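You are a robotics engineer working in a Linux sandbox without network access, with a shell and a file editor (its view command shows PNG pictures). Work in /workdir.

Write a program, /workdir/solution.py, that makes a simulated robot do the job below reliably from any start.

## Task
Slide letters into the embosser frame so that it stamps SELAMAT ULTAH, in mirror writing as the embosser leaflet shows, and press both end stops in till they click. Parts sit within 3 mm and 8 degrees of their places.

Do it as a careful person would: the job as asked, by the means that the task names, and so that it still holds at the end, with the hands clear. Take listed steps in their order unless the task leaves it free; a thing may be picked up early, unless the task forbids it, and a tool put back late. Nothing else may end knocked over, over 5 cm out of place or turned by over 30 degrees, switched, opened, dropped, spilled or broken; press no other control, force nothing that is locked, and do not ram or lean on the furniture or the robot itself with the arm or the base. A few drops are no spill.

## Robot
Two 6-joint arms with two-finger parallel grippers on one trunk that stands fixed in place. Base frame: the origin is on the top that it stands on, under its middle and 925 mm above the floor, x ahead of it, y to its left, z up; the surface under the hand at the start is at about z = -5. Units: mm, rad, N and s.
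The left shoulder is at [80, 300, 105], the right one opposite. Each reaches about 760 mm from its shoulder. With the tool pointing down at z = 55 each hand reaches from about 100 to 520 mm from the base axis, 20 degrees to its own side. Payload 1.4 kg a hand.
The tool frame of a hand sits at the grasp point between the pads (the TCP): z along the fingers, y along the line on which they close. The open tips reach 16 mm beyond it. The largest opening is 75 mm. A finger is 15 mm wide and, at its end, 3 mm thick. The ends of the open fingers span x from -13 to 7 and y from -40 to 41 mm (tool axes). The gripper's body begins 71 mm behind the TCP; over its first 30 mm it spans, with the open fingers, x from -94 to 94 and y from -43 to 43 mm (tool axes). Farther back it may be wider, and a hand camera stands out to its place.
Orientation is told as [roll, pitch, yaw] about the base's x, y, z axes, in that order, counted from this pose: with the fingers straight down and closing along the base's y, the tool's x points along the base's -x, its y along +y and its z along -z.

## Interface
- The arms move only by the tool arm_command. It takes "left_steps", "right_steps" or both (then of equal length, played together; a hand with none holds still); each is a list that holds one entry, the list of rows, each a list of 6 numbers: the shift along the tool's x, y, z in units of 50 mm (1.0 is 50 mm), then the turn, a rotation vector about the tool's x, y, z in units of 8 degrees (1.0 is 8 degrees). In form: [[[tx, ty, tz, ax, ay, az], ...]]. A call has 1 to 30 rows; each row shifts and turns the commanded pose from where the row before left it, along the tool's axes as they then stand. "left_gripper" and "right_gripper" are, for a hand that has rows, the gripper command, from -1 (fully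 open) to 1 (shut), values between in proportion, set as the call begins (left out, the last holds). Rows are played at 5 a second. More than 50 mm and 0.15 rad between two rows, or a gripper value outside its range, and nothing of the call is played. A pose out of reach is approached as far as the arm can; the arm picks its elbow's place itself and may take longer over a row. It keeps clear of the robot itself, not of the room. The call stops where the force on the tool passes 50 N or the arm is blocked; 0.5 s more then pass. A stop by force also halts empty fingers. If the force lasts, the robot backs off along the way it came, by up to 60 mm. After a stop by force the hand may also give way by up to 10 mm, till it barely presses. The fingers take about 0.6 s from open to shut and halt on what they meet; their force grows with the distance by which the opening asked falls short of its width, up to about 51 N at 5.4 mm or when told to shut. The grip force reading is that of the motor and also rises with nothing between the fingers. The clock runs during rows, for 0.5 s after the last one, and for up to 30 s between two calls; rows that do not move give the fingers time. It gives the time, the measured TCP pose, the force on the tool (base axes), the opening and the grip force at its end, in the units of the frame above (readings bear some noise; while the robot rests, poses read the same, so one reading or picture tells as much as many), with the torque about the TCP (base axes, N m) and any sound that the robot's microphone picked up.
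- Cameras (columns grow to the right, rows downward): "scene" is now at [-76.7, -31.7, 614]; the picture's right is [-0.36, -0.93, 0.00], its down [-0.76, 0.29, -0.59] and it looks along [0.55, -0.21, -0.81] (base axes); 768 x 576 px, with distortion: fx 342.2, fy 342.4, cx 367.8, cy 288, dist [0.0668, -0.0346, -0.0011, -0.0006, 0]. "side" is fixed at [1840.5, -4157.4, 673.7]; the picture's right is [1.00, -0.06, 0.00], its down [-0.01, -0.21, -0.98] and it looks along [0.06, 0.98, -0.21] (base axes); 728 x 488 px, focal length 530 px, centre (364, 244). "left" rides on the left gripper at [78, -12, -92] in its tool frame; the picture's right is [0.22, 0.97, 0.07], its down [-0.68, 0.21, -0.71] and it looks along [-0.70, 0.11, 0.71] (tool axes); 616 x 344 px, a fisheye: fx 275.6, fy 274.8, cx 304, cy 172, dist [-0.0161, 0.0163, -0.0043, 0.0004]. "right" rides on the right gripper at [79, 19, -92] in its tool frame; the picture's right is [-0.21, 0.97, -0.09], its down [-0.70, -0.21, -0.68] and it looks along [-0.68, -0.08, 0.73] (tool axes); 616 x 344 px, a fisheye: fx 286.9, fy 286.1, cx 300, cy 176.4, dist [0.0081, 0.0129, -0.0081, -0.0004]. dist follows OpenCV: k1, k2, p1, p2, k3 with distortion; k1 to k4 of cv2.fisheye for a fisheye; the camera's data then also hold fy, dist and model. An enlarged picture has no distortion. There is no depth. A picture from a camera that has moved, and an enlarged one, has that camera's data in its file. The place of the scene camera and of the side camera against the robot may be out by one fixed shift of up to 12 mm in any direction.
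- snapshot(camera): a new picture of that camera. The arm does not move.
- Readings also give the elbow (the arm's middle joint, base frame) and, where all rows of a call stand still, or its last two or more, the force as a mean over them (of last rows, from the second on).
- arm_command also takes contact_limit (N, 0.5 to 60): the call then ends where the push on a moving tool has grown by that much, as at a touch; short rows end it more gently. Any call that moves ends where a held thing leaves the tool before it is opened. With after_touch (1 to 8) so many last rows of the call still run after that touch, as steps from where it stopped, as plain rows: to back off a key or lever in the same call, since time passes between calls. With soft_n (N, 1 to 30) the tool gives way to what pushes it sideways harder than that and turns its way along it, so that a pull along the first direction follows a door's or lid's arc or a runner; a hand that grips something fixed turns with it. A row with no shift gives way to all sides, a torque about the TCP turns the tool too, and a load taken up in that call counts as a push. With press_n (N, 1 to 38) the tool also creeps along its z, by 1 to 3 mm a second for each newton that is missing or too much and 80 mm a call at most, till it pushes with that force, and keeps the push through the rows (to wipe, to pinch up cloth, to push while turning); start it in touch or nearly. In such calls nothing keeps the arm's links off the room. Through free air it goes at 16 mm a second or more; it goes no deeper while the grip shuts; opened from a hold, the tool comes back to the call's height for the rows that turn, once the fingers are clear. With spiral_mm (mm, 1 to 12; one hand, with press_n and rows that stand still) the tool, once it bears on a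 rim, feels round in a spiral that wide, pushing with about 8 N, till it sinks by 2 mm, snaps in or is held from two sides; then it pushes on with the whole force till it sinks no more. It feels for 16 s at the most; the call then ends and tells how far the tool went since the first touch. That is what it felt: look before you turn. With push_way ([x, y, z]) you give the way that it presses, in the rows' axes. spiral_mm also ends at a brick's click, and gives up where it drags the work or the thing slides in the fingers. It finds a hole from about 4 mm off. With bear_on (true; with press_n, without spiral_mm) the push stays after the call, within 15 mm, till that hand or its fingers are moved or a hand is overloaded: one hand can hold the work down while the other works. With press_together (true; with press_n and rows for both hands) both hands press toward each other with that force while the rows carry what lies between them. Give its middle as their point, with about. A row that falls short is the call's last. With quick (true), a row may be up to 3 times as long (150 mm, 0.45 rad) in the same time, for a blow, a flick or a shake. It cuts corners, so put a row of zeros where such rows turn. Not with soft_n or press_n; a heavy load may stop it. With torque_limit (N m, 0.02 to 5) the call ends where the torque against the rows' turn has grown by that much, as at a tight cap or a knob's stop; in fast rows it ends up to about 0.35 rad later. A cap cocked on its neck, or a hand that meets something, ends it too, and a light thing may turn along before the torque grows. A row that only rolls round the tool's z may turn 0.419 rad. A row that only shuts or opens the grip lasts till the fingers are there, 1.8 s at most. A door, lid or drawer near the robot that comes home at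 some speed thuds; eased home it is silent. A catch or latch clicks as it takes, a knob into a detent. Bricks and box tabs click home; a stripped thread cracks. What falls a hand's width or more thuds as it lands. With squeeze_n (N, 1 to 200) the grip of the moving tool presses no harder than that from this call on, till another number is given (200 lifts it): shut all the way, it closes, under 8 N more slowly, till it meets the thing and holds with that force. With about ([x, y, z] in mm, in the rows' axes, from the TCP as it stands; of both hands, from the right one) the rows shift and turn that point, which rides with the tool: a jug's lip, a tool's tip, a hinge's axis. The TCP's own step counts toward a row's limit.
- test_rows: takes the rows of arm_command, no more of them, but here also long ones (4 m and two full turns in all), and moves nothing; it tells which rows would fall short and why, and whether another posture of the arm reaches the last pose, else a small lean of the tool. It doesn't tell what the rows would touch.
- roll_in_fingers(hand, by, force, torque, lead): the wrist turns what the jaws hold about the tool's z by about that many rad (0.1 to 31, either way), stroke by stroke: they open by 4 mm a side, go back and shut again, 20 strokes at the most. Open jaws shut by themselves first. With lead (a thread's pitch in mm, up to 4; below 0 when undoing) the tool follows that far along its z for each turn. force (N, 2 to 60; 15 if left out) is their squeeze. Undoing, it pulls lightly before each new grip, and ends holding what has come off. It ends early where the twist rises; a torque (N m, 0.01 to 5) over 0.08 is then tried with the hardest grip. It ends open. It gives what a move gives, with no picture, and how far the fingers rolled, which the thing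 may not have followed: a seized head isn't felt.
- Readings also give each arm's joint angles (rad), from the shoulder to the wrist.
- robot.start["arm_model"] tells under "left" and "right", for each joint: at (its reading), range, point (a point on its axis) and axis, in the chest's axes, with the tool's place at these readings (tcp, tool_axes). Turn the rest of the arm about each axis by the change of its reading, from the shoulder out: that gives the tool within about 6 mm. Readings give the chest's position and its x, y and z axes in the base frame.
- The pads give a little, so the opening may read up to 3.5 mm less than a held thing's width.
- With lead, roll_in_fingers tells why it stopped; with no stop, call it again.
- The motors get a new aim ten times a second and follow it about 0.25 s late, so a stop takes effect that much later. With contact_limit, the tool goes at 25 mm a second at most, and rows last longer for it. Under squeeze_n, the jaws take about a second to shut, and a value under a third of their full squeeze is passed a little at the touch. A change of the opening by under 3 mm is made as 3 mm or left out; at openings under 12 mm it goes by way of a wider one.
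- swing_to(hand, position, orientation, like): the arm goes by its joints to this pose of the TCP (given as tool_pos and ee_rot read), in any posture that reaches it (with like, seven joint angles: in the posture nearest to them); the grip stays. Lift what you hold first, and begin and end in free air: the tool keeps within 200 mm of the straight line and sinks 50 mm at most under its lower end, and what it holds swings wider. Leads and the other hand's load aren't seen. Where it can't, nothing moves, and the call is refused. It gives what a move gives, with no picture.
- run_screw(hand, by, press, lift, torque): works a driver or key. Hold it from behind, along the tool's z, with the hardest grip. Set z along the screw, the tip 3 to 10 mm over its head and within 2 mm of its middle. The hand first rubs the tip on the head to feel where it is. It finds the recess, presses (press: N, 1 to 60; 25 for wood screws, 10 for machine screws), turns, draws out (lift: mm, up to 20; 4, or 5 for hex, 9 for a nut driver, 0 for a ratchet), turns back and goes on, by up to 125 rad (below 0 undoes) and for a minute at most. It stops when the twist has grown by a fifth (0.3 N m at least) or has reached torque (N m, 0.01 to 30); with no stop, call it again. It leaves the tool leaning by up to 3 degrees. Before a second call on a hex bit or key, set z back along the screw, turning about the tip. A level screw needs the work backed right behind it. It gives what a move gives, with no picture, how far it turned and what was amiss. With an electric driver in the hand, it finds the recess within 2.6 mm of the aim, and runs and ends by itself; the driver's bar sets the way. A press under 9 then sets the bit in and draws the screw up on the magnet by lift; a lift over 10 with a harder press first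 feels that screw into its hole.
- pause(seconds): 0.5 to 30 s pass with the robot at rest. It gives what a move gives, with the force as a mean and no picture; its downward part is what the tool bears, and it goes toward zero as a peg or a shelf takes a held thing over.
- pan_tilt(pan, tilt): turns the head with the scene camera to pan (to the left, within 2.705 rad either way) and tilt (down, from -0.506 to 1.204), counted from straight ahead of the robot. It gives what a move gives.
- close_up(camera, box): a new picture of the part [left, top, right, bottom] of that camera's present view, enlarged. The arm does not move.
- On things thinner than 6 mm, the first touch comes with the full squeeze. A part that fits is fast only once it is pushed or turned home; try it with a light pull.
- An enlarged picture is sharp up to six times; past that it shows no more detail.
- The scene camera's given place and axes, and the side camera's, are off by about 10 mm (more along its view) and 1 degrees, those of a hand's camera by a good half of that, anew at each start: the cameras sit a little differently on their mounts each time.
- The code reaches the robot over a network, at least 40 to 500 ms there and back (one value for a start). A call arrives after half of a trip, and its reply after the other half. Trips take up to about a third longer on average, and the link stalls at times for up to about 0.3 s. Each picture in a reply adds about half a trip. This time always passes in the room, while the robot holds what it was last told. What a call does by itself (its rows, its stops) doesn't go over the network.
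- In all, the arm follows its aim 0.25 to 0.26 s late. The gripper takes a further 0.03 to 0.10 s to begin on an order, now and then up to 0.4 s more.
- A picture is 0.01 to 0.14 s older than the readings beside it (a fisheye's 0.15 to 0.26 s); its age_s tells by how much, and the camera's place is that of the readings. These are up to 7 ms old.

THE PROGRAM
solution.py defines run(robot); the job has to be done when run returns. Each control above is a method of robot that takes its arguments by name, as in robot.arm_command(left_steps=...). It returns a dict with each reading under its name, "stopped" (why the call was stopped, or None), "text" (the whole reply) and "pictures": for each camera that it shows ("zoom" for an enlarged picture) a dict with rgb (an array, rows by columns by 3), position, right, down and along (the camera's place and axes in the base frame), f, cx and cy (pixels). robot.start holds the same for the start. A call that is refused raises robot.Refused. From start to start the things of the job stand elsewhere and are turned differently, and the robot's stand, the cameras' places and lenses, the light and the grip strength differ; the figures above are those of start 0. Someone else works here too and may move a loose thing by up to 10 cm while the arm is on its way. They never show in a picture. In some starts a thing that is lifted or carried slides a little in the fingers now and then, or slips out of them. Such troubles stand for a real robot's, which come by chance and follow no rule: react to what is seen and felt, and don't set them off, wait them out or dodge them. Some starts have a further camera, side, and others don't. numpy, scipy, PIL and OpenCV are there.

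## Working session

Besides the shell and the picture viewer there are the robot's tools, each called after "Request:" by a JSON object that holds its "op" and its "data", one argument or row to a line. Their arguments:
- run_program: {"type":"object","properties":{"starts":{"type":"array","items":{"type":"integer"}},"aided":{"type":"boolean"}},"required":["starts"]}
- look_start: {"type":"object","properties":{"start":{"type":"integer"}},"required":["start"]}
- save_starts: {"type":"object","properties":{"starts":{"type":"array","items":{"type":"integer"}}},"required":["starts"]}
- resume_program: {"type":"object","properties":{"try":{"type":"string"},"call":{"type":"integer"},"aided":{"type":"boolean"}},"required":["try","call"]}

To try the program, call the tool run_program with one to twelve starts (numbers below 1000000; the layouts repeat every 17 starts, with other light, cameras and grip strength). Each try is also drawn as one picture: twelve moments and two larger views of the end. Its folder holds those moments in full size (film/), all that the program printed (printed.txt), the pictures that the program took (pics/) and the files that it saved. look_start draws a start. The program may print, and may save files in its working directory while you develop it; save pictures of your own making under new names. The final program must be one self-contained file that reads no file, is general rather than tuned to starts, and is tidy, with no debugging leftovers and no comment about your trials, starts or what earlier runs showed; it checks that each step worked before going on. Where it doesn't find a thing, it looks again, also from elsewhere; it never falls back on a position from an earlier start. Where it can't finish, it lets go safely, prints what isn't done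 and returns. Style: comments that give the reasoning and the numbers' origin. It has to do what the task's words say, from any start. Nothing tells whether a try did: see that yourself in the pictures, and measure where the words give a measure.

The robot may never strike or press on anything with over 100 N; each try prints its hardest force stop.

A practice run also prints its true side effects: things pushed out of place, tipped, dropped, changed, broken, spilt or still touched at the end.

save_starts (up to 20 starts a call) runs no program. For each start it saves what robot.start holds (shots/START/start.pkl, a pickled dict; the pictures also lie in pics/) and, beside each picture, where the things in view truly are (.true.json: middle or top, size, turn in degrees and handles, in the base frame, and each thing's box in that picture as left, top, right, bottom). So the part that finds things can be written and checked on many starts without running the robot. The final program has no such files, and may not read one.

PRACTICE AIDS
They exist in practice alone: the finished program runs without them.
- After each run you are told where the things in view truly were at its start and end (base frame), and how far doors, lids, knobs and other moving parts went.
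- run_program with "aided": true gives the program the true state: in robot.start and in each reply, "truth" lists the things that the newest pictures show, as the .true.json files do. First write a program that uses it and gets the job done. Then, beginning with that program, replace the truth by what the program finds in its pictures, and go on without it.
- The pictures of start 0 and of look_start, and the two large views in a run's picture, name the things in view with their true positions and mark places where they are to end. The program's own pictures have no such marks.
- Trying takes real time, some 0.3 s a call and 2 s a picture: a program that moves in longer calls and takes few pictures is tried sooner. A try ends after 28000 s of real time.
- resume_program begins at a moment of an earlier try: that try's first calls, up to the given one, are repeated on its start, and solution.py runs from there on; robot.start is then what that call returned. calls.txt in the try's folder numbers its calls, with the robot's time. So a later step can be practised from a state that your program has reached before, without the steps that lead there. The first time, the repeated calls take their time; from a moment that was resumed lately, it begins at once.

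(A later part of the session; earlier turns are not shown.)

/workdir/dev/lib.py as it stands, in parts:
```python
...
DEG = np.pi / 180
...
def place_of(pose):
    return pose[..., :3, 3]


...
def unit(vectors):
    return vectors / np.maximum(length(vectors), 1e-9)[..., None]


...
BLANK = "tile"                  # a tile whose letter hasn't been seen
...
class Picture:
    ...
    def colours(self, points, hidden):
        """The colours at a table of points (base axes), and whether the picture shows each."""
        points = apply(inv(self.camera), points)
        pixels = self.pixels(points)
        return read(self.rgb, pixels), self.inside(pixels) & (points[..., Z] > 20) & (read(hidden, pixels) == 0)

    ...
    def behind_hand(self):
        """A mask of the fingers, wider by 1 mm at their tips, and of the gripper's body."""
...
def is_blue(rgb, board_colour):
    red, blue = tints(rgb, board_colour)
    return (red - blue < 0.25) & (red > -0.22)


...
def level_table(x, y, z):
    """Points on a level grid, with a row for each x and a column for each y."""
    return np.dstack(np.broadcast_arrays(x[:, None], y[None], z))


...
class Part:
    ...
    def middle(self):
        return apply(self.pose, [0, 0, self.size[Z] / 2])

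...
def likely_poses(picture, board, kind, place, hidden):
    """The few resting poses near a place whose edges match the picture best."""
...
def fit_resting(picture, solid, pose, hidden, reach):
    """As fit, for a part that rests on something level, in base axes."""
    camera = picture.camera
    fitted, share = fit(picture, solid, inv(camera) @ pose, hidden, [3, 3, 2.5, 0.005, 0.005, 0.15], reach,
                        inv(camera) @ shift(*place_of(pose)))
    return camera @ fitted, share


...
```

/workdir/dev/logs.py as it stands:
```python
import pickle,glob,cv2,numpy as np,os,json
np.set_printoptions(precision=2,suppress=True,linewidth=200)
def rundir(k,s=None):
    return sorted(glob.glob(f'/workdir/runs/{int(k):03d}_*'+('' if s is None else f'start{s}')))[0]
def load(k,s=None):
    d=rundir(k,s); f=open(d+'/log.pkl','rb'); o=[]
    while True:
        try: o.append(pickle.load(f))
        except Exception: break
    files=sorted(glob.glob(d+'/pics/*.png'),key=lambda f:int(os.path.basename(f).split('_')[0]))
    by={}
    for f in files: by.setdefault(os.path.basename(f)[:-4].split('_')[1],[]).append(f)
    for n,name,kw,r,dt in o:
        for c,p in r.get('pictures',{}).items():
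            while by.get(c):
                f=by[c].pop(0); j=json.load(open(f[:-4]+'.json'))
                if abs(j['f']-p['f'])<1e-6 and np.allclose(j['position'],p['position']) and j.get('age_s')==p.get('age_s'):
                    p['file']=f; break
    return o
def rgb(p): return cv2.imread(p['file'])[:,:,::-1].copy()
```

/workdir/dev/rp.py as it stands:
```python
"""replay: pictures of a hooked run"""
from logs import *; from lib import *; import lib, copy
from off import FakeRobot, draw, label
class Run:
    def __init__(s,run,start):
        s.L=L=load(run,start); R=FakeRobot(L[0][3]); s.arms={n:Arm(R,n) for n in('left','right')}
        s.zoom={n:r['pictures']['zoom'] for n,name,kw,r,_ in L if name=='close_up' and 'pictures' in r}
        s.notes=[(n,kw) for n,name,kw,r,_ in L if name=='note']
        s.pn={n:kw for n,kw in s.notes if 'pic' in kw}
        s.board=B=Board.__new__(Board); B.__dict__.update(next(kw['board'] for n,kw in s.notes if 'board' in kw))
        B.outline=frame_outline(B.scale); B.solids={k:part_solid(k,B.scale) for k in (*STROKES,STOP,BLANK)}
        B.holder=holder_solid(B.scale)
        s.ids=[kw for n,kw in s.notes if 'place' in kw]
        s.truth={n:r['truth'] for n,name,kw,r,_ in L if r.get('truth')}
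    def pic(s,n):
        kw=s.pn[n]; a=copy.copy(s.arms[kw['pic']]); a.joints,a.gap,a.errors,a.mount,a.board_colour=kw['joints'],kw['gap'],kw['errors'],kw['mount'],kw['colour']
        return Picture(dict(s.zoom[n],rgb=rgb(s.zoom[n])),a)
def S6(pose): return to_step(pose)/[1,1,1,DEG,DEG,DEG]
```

Request:
{"op": "run_program", "data": {
  "starts": [1,2,3,4,5,6,7,10],
  "aided": true
}}

```text
start 1: the program ran to its end; ended at 813 s after 585 calls; force stops 0; side effects: none; picture: runs/014_start1/film.png
truly, at the start (base frame, mm): letter s tile middle [345.0, 4.0, 14.0], turned -5.0 degrees; letter a tile middle [380.0, 251.0, 14.0], turned -62.0 degrees; letter m tile middle [405.0, -79.0, 14.0], turned 131.0 degrees; letter a tile middle [447.0, 322.0, 14.0], turned -9.0 degrees; letter t tile middle [371.0, -40.0, 14.0], turned 109.0 degrees; letter u tile middle [214.0, 311.0, 14.0], turned -75.0 degrees; letter a tile middle [380.0, 15.0, 14.0], turned -127.0 degrees; letter l tile middle [344.0, -234.0, 14.0], turned 57.0 degrees; letter h tile middle [268.0, -32.0, 14.0], turned 6.0 degrees; end stop middle [426.0, 137.0, 13.0], turned 122.0 degrees; end stop middle [450.0, 101.0, 13.0], turned 95.0 degrees; letter k tile middle [326.0, 274.0, 14.0], turned -96.0 degrees; letter f tile middle [286.0, -97.0, 14.0], turned -96.0 degrees; embosser board middle [315.0, 87.0, 3.0], turned -96.0 degrees; embosser frame middle [288.0, 90.0, 13.0], turned -96.0 degrees; embosser leaflet middle [585.0, 59.0, 129.0], turned -97.0 degrees
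truly, at the end (base frame, mm): letter s tile middle [301.0, 24.0, 26.0], turned -96.0 degrees; letter e tile middle [303.0, 42.0, 26.0], turned -96.0 degrees; letter l tile middle [304.0, 59.0, 26.0], turned -96.0 degrees; letter a tile middle [268.0, 99.0, 26.0], turned -96.0 degrees; letter m tile middle [308.0, 95.0, 26.0], turned -96.0 degrees; letter a tile middle [310.0, 113.0, 26.0], turned -96.0 degrees; letter t tile middle [266.0, 81.0, 26.0], turned -96.0 degrees; letter u tile middle [262.0, 46.0, 26.0], turned -96.0 degrees; letter a tile middle [307.0, 77.0, 26.0], turned -96.0 degrees; letter l tile middle [264.0, 63.0, 26.0], turned -96.0 degrees; letter t tile middle [312.0, 131.0, 26.0], turned -97.0 degrees; letter h tile middle [270.0, 117.0, 26.0], turned -96.0 degrees; end stop middle [315.0, 150.0, 24.0], turned 83.0 degrees; end stop middle [272.0, 137.0, 24.0], turned 84.0 degrees; letter k tile middle [326.0, 274.0, 14.0], turned -96.0 degrees; letter f tile middle [286.0, -97.0, 14.0], turned -96.0 degrees
Trying again: the fingers hold 0.0 mm, not the stop's 23.0.
Trying again: the H isn't in the fingers as it was grasped.
All letters are set and both end stops have clicked.

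start 2: the program ran to its end; ended at 869 s after 522 calls; force stops 0; side effects: none; picture: runs/014_start2/film.png
truly, at the start (base frame, mm): letter s tile middle [417.0, -207.0, 17.0], turned -72.0 degrees; letter e tile middle [484.0, 210.0, 17.0], turned -23.0 degrees; letter l tile middle [232.0, -290.0, 17.0], turned 42.0 degrees; letter a tile middle [353.0, -338.0, 17.0], turned 73.0 degrees; letter m tile middle [453.0, 98.0, 17.0], turned 90.0 degrees; letter a tile middle [576.0, 133.0, 6.0], turned -79.0 degrees; letter t tile middle [479.0, -268.0, 17.0], turned 22.0 degrees; letter u tile middle [521.0, 181.0, 17.0], turned -173.0 degrees; letter a tile middle [489.0, -23.0, 17.0], turned 159.0 degrees; letter l tile middle [269.0, 64.0, 17.0], turned 88.0 degrees; letter t tile middle [187.0, -120.0, 6.0], turned 134.0 degrees; letter h tile middle [432.0, -82.0, 17.0], turned -92.0 degrees; end stop middle [482.0, -137.0, 16.0], turned 104.0 degrees; end stop middle [269.0, -56.0, 16.0], turned 2.0 degrees; letter f tile middle [361.0, -218.0, 17.0], turned -94.0 degrees; letter k tile middle [386.0, 180.0, 17.0], turned -94.0 degrees
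truly, at the end (base frame, mm): letter s tile middle [372.0, -90.0, 29.0], turned 86.0 degrees; letter e tile middle [373.0, -71.0, 29.0], turned -94.0 degrees; letter l tile middle [331.0, -49.0, 29.0], turned -94.0 degrees; letter a tile middle [375.0, -33.0, 29.0], turned -94.0 degrees; letter m tile middle [376.0, -14.0, 29.0], turned -94.0 degrees; letter a tile middle [303.0, 149.0, 17.0], turned 180.0 degrees; letter t tile middle [379.0, 24.0, 29.0], turned -94.0 degrees; letter u tile middle [329.0, -68.0, 29.0], turned -94.0 degrees; letter a tile middle [377.0, 5.0, 29.0], turned -94.0 degrees; letter l tile middle [374.0, -52.0, 29.0], turned -94.0 degrees; letter t tile middle [280.0, -176.0, 17.0], turned 0.0 degrees; letter h tile middle [452.0, -167.0, 17.0], turned -84.0 degrees; end stop middle [482.0, -137.0, 16.0], turned 104.0 degrees; end stop middle [380.0, 45.0, 27.0], turned -93.0 degrees; letter f tile middle [361.0, -218.0, 17.0], turned -94.0 degrees; letter k tile middle [385.0, 180.0, 17.0], turned -90.0 degrees
Trying again: the left arm stopped: out of reach.
Trying again: the left arm stopped: out of reach.
Trying again: the left arm stopped: out of reach.
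Trying again: the left arm stopped: out of reach.
Trying again: the left arm stopped: out of reach.
Trying again: the left arm stopped: out of reach.
Trying again: swing_to was refused (it found no way there; nothing moved).
Trying again: the left arm stopped: out of reach.
Trying again: swing_to was refused (it found no way there; nothing moved).
Giving up: the T can't be set.
Not done: T of ULTAH, A of ULTAH, H of ULTAH, stop of ULTAH

start 3: the program ran to its end; ended at 6958 s after 6685 calls; force stops 0; side effects: none; picture: runs/014_start3/film.png
truly, at the start (base frame, mm): letter s tile middle [504.0, -256.0, 14.0], turned -51.0 degrees; letter e tile middle [206.0, -92.0, 14.0], turned 37.0 degrees; letter l tile middle [504.0, -69.0, 14.0], turned -36.0 degrees; letter a tile middle [418.0, -206.0, 14.0], turned -61.0 degrees; letter m tile middle [524.0, -166.0, 14.0], turned -124.0 degrees; letter a tile middle [418.0, -8.0, 14.0], turned -4.0 degrees; letter t tile middle [508.0, 13.0, 14.0], turned 66.0 degrees; letter u tile middle [441.0, -386.0, 14.0], turned -119.0 degrees; letter a tile middle [212.0, -211.0, 14.0], turned -25.0 degrees; letter l tile middle [167.0, 48.0, 0.0], turned -136.0 degrees; letter t tile middle [240.0, -316.0, 14.0], turned -60.0 degrees; letter h tile middle [477.0, 69.0, 14.0], turned -80.0 degrees; end stop middle [397.0, 53.0, 12.0], turned -33.0 degrees; end stop middle [318.0, 205.0, 12.0], turned 114.0 degrees; letter f tile middle [356.0, -326.0, 14.0], turned -89.0 degrees; rice vinegar bottle middle [360.0, 432.0, 111.0], turned 76.0 degrees
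truly, at the end (base frame, mm): letter s tile middle [357.0, -189.0, 27.0], turned 91.0 degrees; letter e tile middle [357.0, -169.0, 27.0], turned -89.0 degrees; letter l tile middle [357.0, -149.0, 27.0], turned -89.0 degrees; letter a tile middle [356.0, -129.0, 27.0], turned -89.0 degrees; letter m tile middle [356.0, -109.0, 27.0], turned -89.0 degrees; letter a tile middle [356.0, -88.0, 27.0], turned -89.0 degrees; letter t tile middle [508.0, 13.0, 14.0], turned 66.0 degrees; letter u tile middle [311.0, -170.0, 27.0], turned -89.0 degrees; letter a tile middle [212.0, -211.0, 14.0], turned -25.0 degrees; letter l tile middle [310.0, 47.0, 13.0], turned -146.0 degrees; letter t tile middle [356.0, -68.0, 27.0], turned -89.0 degrees; letter h tile middle [477.0, 69.0, 14.0], turned -80.0 degrees; end stop middle [356.0, -45.0, 25.0], turned -90.0 degrees; end stop middle [318.0, 205.0, 12.0], turned 114.0 degrees; letter f tile middle [356.0, -326.0, 14.0], turned -89.0 degrees; rice vinegar bottle middle [360.0, 432.0, 111.0], turned 76.0 degrees
Trying again: the L can't be brought into a grip for the frame.
Trying again: the L can't be brought into a grip for the frame.
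Trying again: the L can't be brought into a grip for the frame.
Trying again: the L can't be brought into a grip for the frame.
Trying again: the L can't be brought into a grip for the frame.
Trying again: the L can't be brought into a grip for the frame.
Trying again: the L can't be brought into a grip for the frame.
Trying again: the L can't be brought into a grip for the frame.
Trying again: the L can't be brought into a grip for the frame.
Giving up: the L can't be set.
Not done: L of ULTAH, T of ULTAH, A of ULTAH, H of ULTAH, stop of ULTAH

start 4: the program ran to its end; ended at 676 s after 493 calls; force stops 0; side effects: none; picture: runs/014_start4/film.png
truly, at the start (base frame, mm): letter s tile middle [231.0, -182.0, 20.0], turned -156.0 degrees; letter e tile middle [350.0, 458.0, 20.0], turned 25.0 degrees; letter l tile middle [484.0, 103.0, 20.0], turned 60.0 degrees; letter a tile middle [446.0, 147.0, 20.0], turned 152.0 degrees; letter m tile middle [138.0, -24.0, 8.0], turned 178.0 degrees; letter a tile middle [469.0, 276.0, 20.0], turned 104.0 degrees; letter t tile middle [429.0, -79.0, 20.0], turned 15.0 degrees; letter u tile middle [352.0, 262.0, 20.0], turned -17.0 degrees; letter a tile middle [373.0, -21.0, 20.0], turned 112.0 degrees; letter l tile middle [440.0, -185.0, 20.0], turned -119.0 degrees; letter t tile middle [422.0, -12.0, 20.0], turned 166.0 degrees; letter h tile middle [176.0, 56.0, 20.0], turned 87.0 degrees; end stop middle [394.0, 67.0, 18.0], turned -48.0 degrees; end stop middle [232.0, 119.0, 18.0], turned 140.0 degrees; letter k tile middle [353.0, 319.0, 20.0], turned -97.0 degrees; embosser board middle [338.0, 107.0, 8.0], turned -97.0 degrees
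truly, at the end (base frame, mm): letter s tile middle [320.0, 35.0, 31.0], turned 83.0 degrees; letter e tile middle [323.0, 55.0, 31.0], turned -97.0 degrees; letter l tile middle [325.0, 75.0, 31.0], turned -97.0 degrees; letter a tile middle [333.0, 135.0, 31.0], turned -97.0 degrees; letter m tile middle [330.0, 115.0, 31.0], turned -97.0 degrees; letter a tile middle [328.0, 95.0, 31.0], turned -97.0 degrees; letter t tile middle [282.0, 101.0, 31.0], turned -97.0 degrees; letter u tile middle [277.0, 61.0, 31.0], turned -97.0 degrees; letter a tile middle [284.0, 121.0, 31.0], turned -97.0 degrees; letter l tile middle [279.0, 81.0, 31.0], turned -97.0 degrees; letter t tile middle [335.0, 155.0, 31.0], turned -97.0 degrees; letter h tile middle [286.0, 141.0, 31.0], turned 83.0 degrees; end stop middle [338.0, 178.0, 30.0], turned -97.0 degrees; end stop middle [289.0, 164.0, 30.0], turned 82.0 degrees; letter k tile middle [353.0, 319.0, 20.0], turned -97.0 degrees; embosser frame middle [307.0, 112.0, 19.0], turned -97.0 degrees
All letters are set and both end stops have clicked.

start 5: the program ran to its end; ended at 1055 s after 718 calls; force stops 0; side effects: none; picture: runs/014_start5/film.png
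truly, at the start (base frame, mm): letter s tile middle [211.0, -319.0, 16.0], turned -44.0 degrees; letter e tile middle [432.0, -329.0, 16.0], turned 71.0 degrees; letter l tile middle [414.0, 145.0, 16.0], turned -42.0 degrees; letter a tile middle [489.0, -52.0, 16.0], turned 4.0 degrees; letter m tile middle [305.0, -342.0, 16.0], turned -116.0 degrees; letter a tile middle [449.0, -41.0, 16.0], turned -11.0 degrees; letter t tile middle [422.0, -225.0, 16.0], turned -53.0 degrees; letter u tile middle [496.0, -101.0, 16.0], turned -164.0 degrees; letter a tile middle [516.0, 90.0, 16.0], turned 174.0 degrees; letter l tile middle [247.0, -223.0, 16.0], turned -133.0 degrees; letter t tile middle [514.0, 13.0, 16.0], turned 11.0 degrees; letter h tile middle [487.0, -200.0, 16.0], turned -171.0 degrees; end stop middle [263.0, -110.0, 14.0], turned -77.0 degrees; end stop middle [314.0, -231.0, 14.0], turned -173.0 degrees; letter f tile middle [338.0, -300.0, 16.0], turned -97.0 degrees; letter k tile middle [384.0, 93.0, 16.0], turned -97.0 degrees
truly, at the end (base frame, mm): letter s tile middle [355.0, -172.0, 28.0], turned -97.0 degrees; letter e tile middle [357.0, -153.0, 28.0], turned -97.0 degrees; letter l tile middle [317.0, -129.0, 28.0], turned -97.0 degrees; letter a tile middle [366.0, -78.0, 28.0], turned -97.0 degrees; letter m tile middle [364.0, -97.0, 28.0], turned -97.0 degrees; letter a tile middle [361.0, -116.0, 28.0], turned -97.0 degrees; letter t tile middle [368.0, -59.0, 28.0], turned -97.0 degrees; letter u tile middle [314.0, -148.0, 28.0], turned -97.0 degrees; letter a tile middle [321.0, -92.0, 28.0], turned -97.0 degrees; letter l tile middle [360.0, -134.0, 28.0], turned -97.0 degrees; letter t tile middle [319.0, -111.0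, 28.0], turned -97.0 degrees; letter h tile middle [323.0, -73.0, 28.0], turned -97.0 degrees; end stop middle [325.0, -52.0, 26.0], turned -97.0 degrees; end stop middle [370.0, -38.0, 26.0], turned -97.0 degrees; letter f tile middle [338.0, -300.0, 16.0], turned -97.0 degrees; embosser frame middle [341.0, -100.0, 15.0], turned -97.0 degrees
Trying again: the end stop doesn't click.
Trying again: the end stop doesn't click.
Trying again: the stop doesn't go into the pocket.
All letters are set and both end stops have clicked.

start 6: the program ran to its end; ended at 1131 s after 687 calls; force stops 0; side effects: none; picture: runs/014_start6/film.png
truly, at the start (base frame, mm): letter s tile middle [298.0, -449.0, 17.0], turned 52.0 degrees; letter e tile middle [246.0, 51.0, 17.0], turned -172.0 degrees; letter l tile middle [384.0, -285.0, 17.0], turned -52.0 degrees; letter a tile middle [487.0, -315.0, 17.0], turned 163.0 degrees; letter m tile middle [515.0, -50.0, 17.0], turned 23.0 degrees; letter a tile middle [431.0, -215.0, 17.0], turned -19.0 degrees; letter t tile middle [261.0, -367.0, 17.0], turned 16.0 degrees; letter u tile middle [414.0, -42.0, 17.0], turned 10.0 degrees; letter a tile middle [216.0, -377.0, 17.0], turned 38.0 degrees; letter l tile middle [282.0, 142.0, 17.0], turned 82.0 degrees; letter t tile middle [430.0, -148.0, 17.0], turned -33.0 degrees; letter h tile middle [414.0, -107.0, 17.0], turned -33.0 degrees; end stop middle [505.0, 29.0, 15.0], turned 21.0 degrees; end stop middle [443.0, 130.0, 15.0], turned 25.0 degrees; letter f tile middle [351.0, -328.0, 17.0], turned -91.0 degrees; embosser frame middle [335.0, -115.0, 16.0], turned -91.0 degrees
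truly, at the end (base frame, mm): letter s tile middle [356.0, -189.0, 30.0], turned -91.0 degrees; letter e tile middle [357.0, -169.0, 30.0], turned -91.0 degrees; letter l tile middle [311.0, -148.0, 30.0], turned -91.0 degrees; letter a tile middle [357.0, -129.0, 30.0], turned -91.0 degrees; letter m tile middle [357.0, -108.0, 30.0], turned -91.0 degrees; letter a tile middle [312.0, -108.0, 30.0], turned -91.0 degrees; letter t tile middle [311.0, -128.0, 30.0], turned -91.0 degrees; letter u tile middle [310.0, -168.0, 30.0], turned -91.0 degrees; letter a tile middle [358.0, -88.0, 30.0], turned -91.0 degrees; letter l tile middle [357.0, -149.0, 30.0], turned -91.0 degrees; letter t tile middle [359.0, -68.0, 30.0], turned -91.0 degrees; letter h tile middle [312.0, -87.0, 30.0], turned 89.0 degrees; end stop middle [312.0, -64.0, 28.0], turned -91.0 degrees; end stop middle [359.0, -45.0, 28.0], turned -92.0 degrees; letter f tile middle [351.0, -328.0, 17.0], turned -91.0 degrees; embosser frame middle [334.0, -114.0, 16.0], turned -91.0 degrees
Trying again: the stop doesn't go into the pocket.
Trying again: the stop doesn't go into the pocket.
All letters are set and both end stops have clicked.

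start 7: the program ran to its end; ended at 741 s after 588 calls; force stops 0; side effects: none; picture: runs/014_start7/film.png
truly, at the start (base frame, mm): letter s tile middle [401.0, -360.0, 12.0], turned 81.0 degrees; letter e tile middle [370.0, -202.0, 12.0], turned -32.0 degrees; letter l tile middle [438.0, 173.0, 12.0], turned 175.0 degrees; letter a tile middle [486.0, -190.0, 12.0], turned -90.0 degrees; letter m tile middle [222.0, 63.0, 12.0], turned 42.0 degrees; letter a tile middle [435.0, -141.0, 12.0], turned -143.0 degrees; letter t tile middle [274.0, -103.0, 12.0], turned 89.0 degrees; letter u tile middle [438.0, 100.0, 12.0], turned -3.0 degrees; letter a tile middle [430.0, -54.0, 12.0], turned 10.0 degrees; letter l tile middle [301.0, -285.0, 12.0], turned -39.0 degrees; letter t tile middle [496.0, 19.0, 12.0], turned 1.0 degrees; letter h tile middle [270.0, -140.0, 12.0], turned -5.0 degrees; end stop middle [530.0, -172.0, 10.0], turned -47.0 degrees; end stop middle [538.0, -237.0, 10.0], turned 31.0 degrees; letter f tile middle [385.0, -269.0, 12.0], turned -86.0 degrees; letter k tile middle [360.0, 120.0, 12.0], turned -86.0 degrees
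truly, at the end (base frame, mm): letter s tile middle [378.0, -141.0, 24.0], turned -86.0 degrees; letter e tile middle [377.0, -123.0, 24.0], turned -86.0 degrees; letter l tile middle [333.0, -108.0, 24.0], turned -86.0 degrees; letter a tile middle [375.0, -86.0, 24.0], turned -86.0 degrees; letter m tile middle [373.0, -67.0, 24.0], turned -86.0 degrees; letter a tile middle [372.0, -49.0, 24.0], turned -86.0 degrees; letter t tile middle [332.0, -89.0, 24.0], turned -86.0 degrees; letter u tile middle [335.0, -126.0, 24.0], turned -86.0 degrees; letter a tile middle [331.0, -71.0, 24.0], turned -86.0 degrees; letter l tile middle [376.0, -104.0, 24.0], turned -86.0 degrees; letter t tile middle [371.0, -30.0, 24.0], turned -86.0 degrees; letter h tile middle [330.0, -52.0, 24.0], turned 94.0 degrees; end stop middle [329.0, -31.0, 22.0], turned 93.0 degrees; end stop middle [370.0, -10.0, 22.0], turned 94.0 degrees; letter f tile middle [385.0, -269.0, 12.0], turned -86.0 degrees; letter k tile middle [360.0, 120.0, 12.0], turned -86.0 degrees
All letters are set and both end stops have clicked.

start 10: the program ran to its end; ended at 832 s after 563 calls; force stops 0; side effects: none; picture: runs/014_start10/film.png
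truly, at the start (base frame, mm): letter s tile middle [496.0, -183.0, 15.0], turned -24.0 degrees; letter e tile middle [445.0, 14.0, 15.0], turned 14.0 degrees; letter l tile middle [380.0, -215.0, 15.0], turned -110.0 degrees; letter a tile middle [526.0, 89.0, 15.0], turned -15.0 degrees; letter m tile middle [530.0, -96.0, 15.0], turned -23.0 degrees; letter a tile middle [481.0, 33.0, 15.0], turned -4.0 degrees; letter t tile middle [254.0, 162.0, 15.0], turned -48.0 degrees; letter u tile middle [365.0, 223.0, 15.0], turned -12.0 degrees; letter a tile middle [485.0, -38.0, 15.0], turned 71.0 degrees; letter l tile middle [253.0, -110.0, 15.0], turned 12.0 degrees; letter t tile middle [302.0, -320.0, 15.0], turned -149.0 degrees; letter h tile middle [263.0, -175.0, 15.0], turned -16.0 degrees; end stop middle [497.0, -274.0, 13.0], turned -136.0 degrees; end stop middle [583.0, -173.0, 2.0], turned 69.0 degrees; letter f tile middle [400.0, -297.0, 15.0], turned -84.0 degrees; letter k tile middle [360.0, 111.0, 15.0], turned -84.0 degrees
truly, at the end (base frame, mm): letter s tile middle [389.0, -164.0, 28.0], turned 96.0 degrees; letter e tile middle [388.0, -145.0, 28.0], turned -84.0 degrees; letter l tile middle [341.0, -129.0, 28.0], turned -84.0 degrees; letter a tile middle [380.0, -67.0, 28.0], turned -84.0 degrees; letter m tile middle [382.0, -86.0, 28.0], turned -84.0 degrees; letter a tile middle [384.0, -106.0, 28.0], turned -84.0 degrees; letter t tile middle [339.0, -110.0, 28.0], turned -84.0 degrees; letter u tile middle [343.0, -149.0, 28.0], turned -84.0 degrees; letter a tile middle [337.0, -90.0, 28.0], turned -84.0 degrees; letter l tile middle [386.0, -125.0, 28.0], turned -84.0 degrees; letter t tile middle [378.0, -47.0, 28.0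], turned -84.0 degrees; letter h tile middle [335.0, -71.0, 28.0], turned 96.0 degrees; end stop middle [376.0, -25.0, 27.0], turned -85.0 degrees; end stop middle [333.0, -49.0, 27.0], turned 96.0 degrees; letter f tile middle [400.0, -298.0, 15.0], turned -84.0 degrees; letter k tile middle [361.0, 106.0, 15.0], turned -86.0 degrees
Trying again: the left hand stays 9 mm off its aim.
Trying again: the left hand stays 8 mm off its aim.
All letters are set and both end stops have clicked.
```

```bash
cd /workdir/dev; grep -n -B4 -A3 TROUBLE ../runs/014_start1/dev.txt | cut -c1-190; echo ----2; grep -B3 -A1 TROUBLE ../runs/014_start2/dev.txt | cut -c1-150 | head -30; grep pick ../runs/014_start2/dev.txt | grep -v frame; echo ---3;  ./lg 3 3 2>/dev/null; grep -A40 'pick tile' ../runs/014_start3/dev.txt | head -40 | cut -c1-150
```

```text
121-[329]   part T left 21.1 [-0.6  0.7  0.   1.1  0.4  0.1] [0.96, 0.72, 0.33]
122-[335]   part T left 0.1 [ 3.6  0.9 -0.3  0.5  0.4 -0.2] [0.95, 0.73, 0.29]
123-[338] identify [422.5 142.3   7.8] stop [422.4 150.    7.9] 123 1.0
124-[338] pick stop left [421.7 151.1  26. ] tilt 4 cost 0.0 to frame
125:[342] TROUBLE the fingers hold 0.0 mm, not the stop's 23.0
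126-[345] identify [435.9 227.2  10.7] stop [437.7 228.3   8.3] 118 1.0
127-[346] identify [459.9   9.2  10.7] -
128-[347] identify [461.9  35.2  10.7] -
--
180-[517]   held slip [ 0.3 -1.6  2.5] frame [ 2.2 -0.4  1.9] rel [-6.5  4.6 25.4 10.3  2.9  0.4] F [-1.3, -0.1, 0.8] [0.61, 0.97]
181-[519]   held slip [-1.4  0.7  2.2] frame [-2.5 -1.4  4.1] rel [-0.8  4.1 11.7  9.3 -0.6 -0.7] F [1.3, -2.7, 1.1] [0.61, 0.73]
182-[522]   held slip [-1.5  1.2  0.9] frame [ 3.2 -1.3  2.1] rel [-5.3  2.3  6.9  1.2 -0.8  0.2] F [0.8, 0.1, -0.3] [0.55, 0.91]
183-[525]   held slip [-1.4  0.6  2.2] frame [ 1.7 -0.3  1.7] rel [-0.1  3.5 11.1 10.   1.5 -0.5] F [2.0, -1.8, 2.1] [0.62, 0.83]
184:[528] TROUBLE the H isn't in the fingers as it was grasped
185-[528]   held FAIL 15.9 [0.44]
186-[535] identify [261.6 -27.4  12.7] H [258.3 -26.7  12.5] 6 1.0
187-[538] identify [258.3 -26.7  12.5] H [259.3 -26.5  12.7] 6 1.0
----2
[496] pick tile right [ 280.4 -174.1   28.6] tilt 35 cost 1.3 to [ 286.4 -172.6   10.4]
[500]   gap 18.1
[506] identify [ 286.6 -168.1   17.6] T [ 284.2 -174.4   12.2] 0 1.0
[508] TROUBLE the left arm stopped: out of reach
[510] TROUBLE the left arm stopped: out of reach
[512] TROUBLE the left arm stopped: out of reach
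[514] TROUBLE the left arm stopped: out of reach
[516] TROUBLE the left arm stopped: out of reach
[518] TROUBLE the left arm stopped: out of reach
[519] TROUBLE swing_to was refused (it found no way there; nothing moved)
[520] TROUBLE the left arm stopped: out of reach
[521] TROUBLE swing_to was refused (it found no way there; nothing moved)
[521] TROUBLE the T can't be set
[136] pick L left [273.4  63.6  30. ] tilt 0 cost 0.0 to [305.  141.6   3.7]
[207] pick M left [457.7  98.8  28.1] tilt 7 cost 0.1 to [305.  141.6   3.7]
[273] pick T right [ 481.4 -269.    27.3] tilt 14 cost 0.2 to [276.7   3.    3.7]
[344] pick U left [523.3 180.   28.6] tilt 14 cost 0.1 to [305.  141.6   3.7]
[392] pick L right [ 237.  -291.2   29. ] tilt 0 cost 0.0 to [276.7   3.    3.7]
[434] pick tile left [582.5 130.   14.8] tilt 21 cost 14.8 to [299.7 135.   16.4]
[453] pick tile left [304.2 146.5  26.7] tilt -35 cost 0.8 to [305.  146.2  10.3]
[484] pick tile right [ 192.4 -120.9   16. ] tilt 0 cost 14.0 to [ 292.6 -162.1   16.3]
[496] pick tile right [ 280.4 -174.1   28.6] tilt 35 cost 1.3 to [ 286.4 -172.6   10.4]
---3
[390] pick tile left [161.7  47.   12.7] tilt 14 cost 14.2 to [310.7  51.   10.5]
[397]   gap 18.6
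[403] identify [305.1  44.7  11.1] tile [304.9  46.1  11.7] -136 0.01
[407] identify [304.9  46.1  11.7] -
[408] search ['L'] 2
[413] identify [ 556.6 -317.1    9.9] -
[414] identify [ 526.6 -353.1    9.9] -
[415] identify [ 542.6 -271.1    9.9] -
[422] identify [309.6  52.7   9.9] tile [307.2  49.5  13.3] 149 0.0
[423] identify [215.6 216.7   9.9] -
[424] identify [215.6 164.7   9.9] -
[425] identify [215.6 190.7   9.9] -
[426] identify [217.6  88.7   9.9] -
[426] known AFHKTst
[428] identify [307.2  49.5  13.3] -
[430] identify [293.4  39.3   9.9] -
[430] search ['L'] 3
[433] identify [ 117.  -599.6    9.9] -
[434] identify [ 141.  -549.6    9.9] -
[439] identify [ 539.3 -279.8    9.9] -
[440] identify [ 531.3 -341.8    9.9] -
[441] identify [ 557.3 -163.8    9.9] -
[442] identify [ 557.3 -137.8    9.9] -
[447] identify [313.   50.    9.9] tile [308.9  49.   13. ] -21 -0.0
[447] known AFHKTst
[449] identify [308.9  49.   13. ] -
[451] identify [297.4  41.7   9.9] -
[451] search ['L'] 4
[454] identify [ 340.8 -502.3    9.9] -
[455] identify [ 504.8 -304.3    9.9] -
[460] identify [562.    8.    9.9] -
[461] identify [564.  -58.    9.9] -
[462] identify [564.  -32.    9.9] -
[463] identify [ 556.  -152.     9.9] -
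[464] identify [560.  -84.    9.9] -
[465] identify [ 562.  -276.     9.9] -
[466] identify [ 534.  -168.     9.9] -
[467] identify [546.   30.    9.9] -
[468] identify [ 546.  -232.     9.9] -
[471] identify [308.6  46.8   9.9] tile [307.8  51.9   8.3] 29 -0.0
```

```bash
cd /workdir/dev && python3 show.py 14 3 3 400 389 403 407 422 428 447; python3 -c "
from rp import *
R=Run(14,3)
print([t for t in R.truth[407] if 'letter l' in t['name']])
L=load(14,2)
for n,name,kw,r,dt in L:
    if 507<=n<=510 and name!='note': print(n,name,{k:(len(v[0]) if 'steps' in k else v) for k,v in kw.items()},r.get('left_tool_pos'),r.get('left_joint angles'),r.get('right_tool_pos'),[l for l in r.get('text','').split('\n') if 'reach' in l])
for n,name,kw,r,dt in L:
    if name=='note' and kw.get('move')=='left' and n>465: print(n,kw['joints'].round(2),kw['cmd'].round(2))
"
```

```text
no picture 389
[{'name': 'letter l tile', 'centre': [357.0, -149.0, 27.0], 'size': [20.0, 26.0, 22.0], 'yaw': -89.0, 'tilt': 0, 'foot_top_z': [16.0, 37.0]}, {'name': 'letter l tile', 'centre': [311.0, 47.0, 13.0], 'size': [20.0, 26.0, 22.0], 'yaw': -144.0, 'tilt': 90, 'foot_top_z': [3.0, 23.0]}]
507 arm_command {'right_steps': 19} [214.9, 299.5, 129.7] [0.0, -0.288, 0.0, 2.051, 1.372, 1.567, 0.0] [215.8, -299.4, 127.6] []
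508 arm_command {'left_steps': 23} [271.2, -190.1, 83.4] [1.237, 0.956, 0.0, 0.606, 1.297, 2.044, 1.194] [215.8, -299.4, 127.6] ['left hand out of reach, approached as far as the arm can: row 20 (row 20: the arm would meet the other arm; short by 11.0 mm and 0.0 rad)']
509 swing_to {'hand': 'left', 'position': [271.2, -190.1, 83.4], 'orientation': [-0.115, -0.534, 0.058], 'like': [1.237, 0.956, 0.0, 0.606, 1.297, 2.044, 1.194]} [271.4, -190.6, 84.4] [1.237, 0.956, 0.0, 0.602, 1.297, 2.042, 1.194] [215.8, -299.4, 127.6] []
510 arm_command {'left_steps': 4} [271.4, -190.1, 91.2] [1.237, 0.99, 0.0, 0.51, 1.36, 2.042, 1.196] [215.8, -299.4, 127.6] ['left hand out of reach, approached as far as the arm can: row 2 (row 2: the arm would meet the other arm; short by 20.0 mm and 0.087 rad)']
467 [-0.39 -0.09  2.3   0.62  0.54  1.1 ] [-0.4  -0.07  2.32  0.59  0.55  1.11]
469 [-0.39 -0.13  2.24  0.7   0.54  1.1 ] [-0.39 -0.13  2.22  0.71  0.54  1.11]
471 [-0.14 -0.14  1.93  1.28 -0.02 -0.02] [-0.13 -0.14  1.92  1.29 -0.03 -0.03]
473 [-0.09  0.8   0.68  1.22 -0.02 -0.01] [-0.09  0.84  0.64  1.25 -0.03 -0.  ]
475 [-0.46  0.84  0.62  1.27 -0.03 -0.03] [-0.47  0.86  0.59  1.29 -0.03 -0.03]
479 [-0.96  0.24  1.53  1.32 -0.02 -0.06] [-0.96  0.23  1.54  1.31 -0.01 -0.06]
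482 [-0.   -0.29  2.05  1.37  0.   -0.  ] [ 0.01 -0.29  2.06  1.37  0.01  0.01]
522 [-0.01 -0.29  2.03  1.41 -0.01 -0.01] [ 0.01 -0.3   2.07  1.37  0.01  0.01]
```

View /workdir/view/a.png

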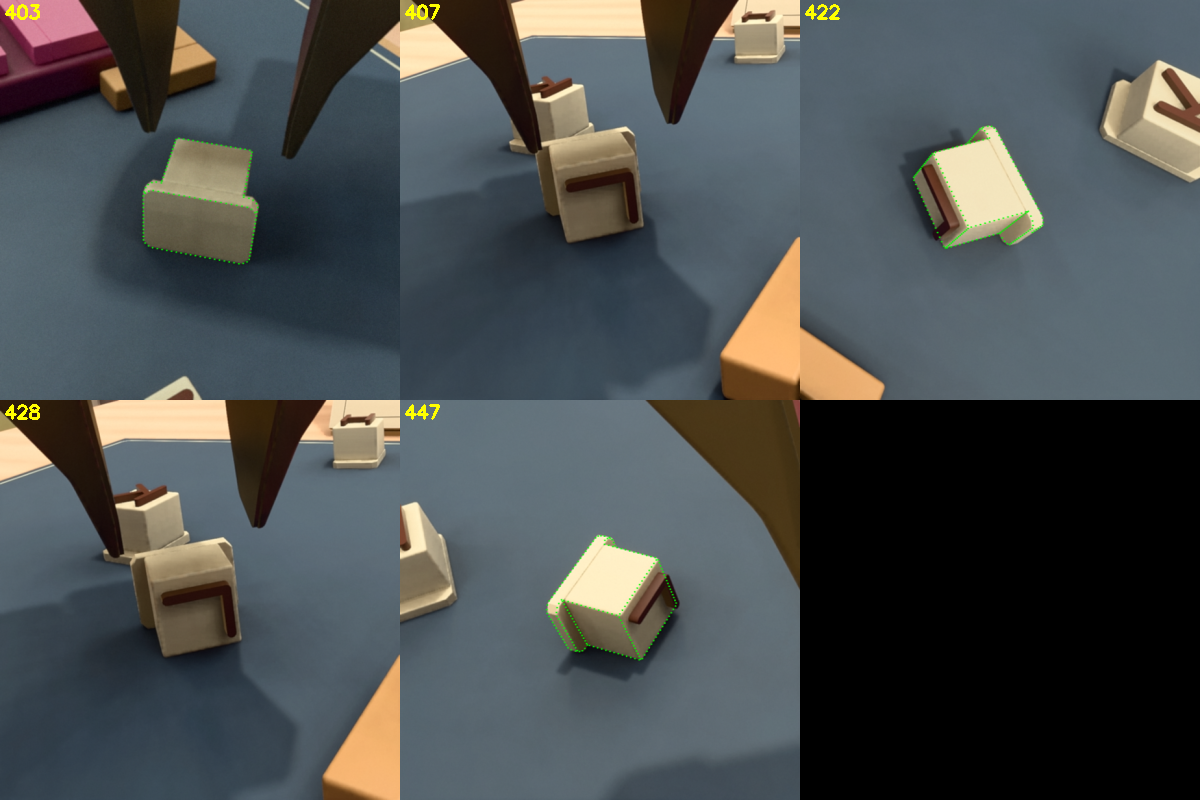

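```bash
cd /workdir/dev && cat > /tmp/a.py <<'EOF'
import sys; sys.path.insert(0,'/workdir/dev')
from rp import *; from mont import mont
np.set_printoptions(precision=2,suppress=True,linewidth=200)
R=Run(14,3); B=R.board; ims=[]
for n in 407,428,449:
    k=next(k for k in R.ids if k['fit']==n); p=R.pic(n); h=p.behind_hand()
    F=[fit_resting(p,B.solids[BLANK],q,h,1.5) for q in likely_poses(p,B,BLANK,k['place'],h)]
    print(n,'elev',np.arcsin(unit(k['place']-place_of(p.camera))[2])/DEG,[(round(float(s),2),Part(BLANK,q,B).middle.round(),round(q[2,2],2)) for q,s in F])
    q,s=max(F,key=lambda f:f[1]); near=np.arange(-10.,11)
    c,sh=p.colours(level_table(near,near,0.)*.7+Part(BLANK,q,B).middle,h); print('   ',(c[...,0]>p.arm.board_colour[0]).mean(),(~is_blue(c,p.arm.board_colour)).mean(),sh.mean(),p.arm.board_colour,np.median(c,(0,1)))
EOF
python3 /tmp/a.py
```

```text
407 elev -25.955145591200683 [(0.46, array([310.,  51.,  10.]), np.float64(1.0)), (0.71, array([312.,  54.,  13.]), np.float64(-0.21)), (0.72, array([312.,  54.,  13.]), np.float64(-0.21)), (0.73, array([312.,  54.,  13.]), np.float64(-0.21))]
    0.31065759637188206 1.0 1.0 [ 89.36 102.69 110.9 ] [58.88 35.12 14.48]
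428 elev -25.637134007902244 [(0.56, array([306.,  51.,  12.]), np.float64(1.0)), (0.67, array([311.,  56.,  13.]), np.float64(-0.21)), (0.63, array([311.,  56.,  12.]), np.float64(-0.21)), (0.65, array([307.,  52.,  14.]), np.float64(0.0))]
    0.3469387755102041 1.0 1.0 [ 89.36 102.69 110.9 ] [61.11 38.09 17.9 ]
449 elev -26.54345796433257 [(0.49, array([309.,  51.,  11.]), np.float64(1.0)), (0.68, array([313.,  55.,  13.]), np.float64(-0.21)), (0.69, array([313.,  55.,  13.]), np.float64(-0.21)), (0.69, array([308.,  51.,  14.]), np.float64(0.0))]
    0.18820861678004536 1.0 1.0 [ 89.36 102.69 110.9 ] [56.92 34.42 15.38]
```

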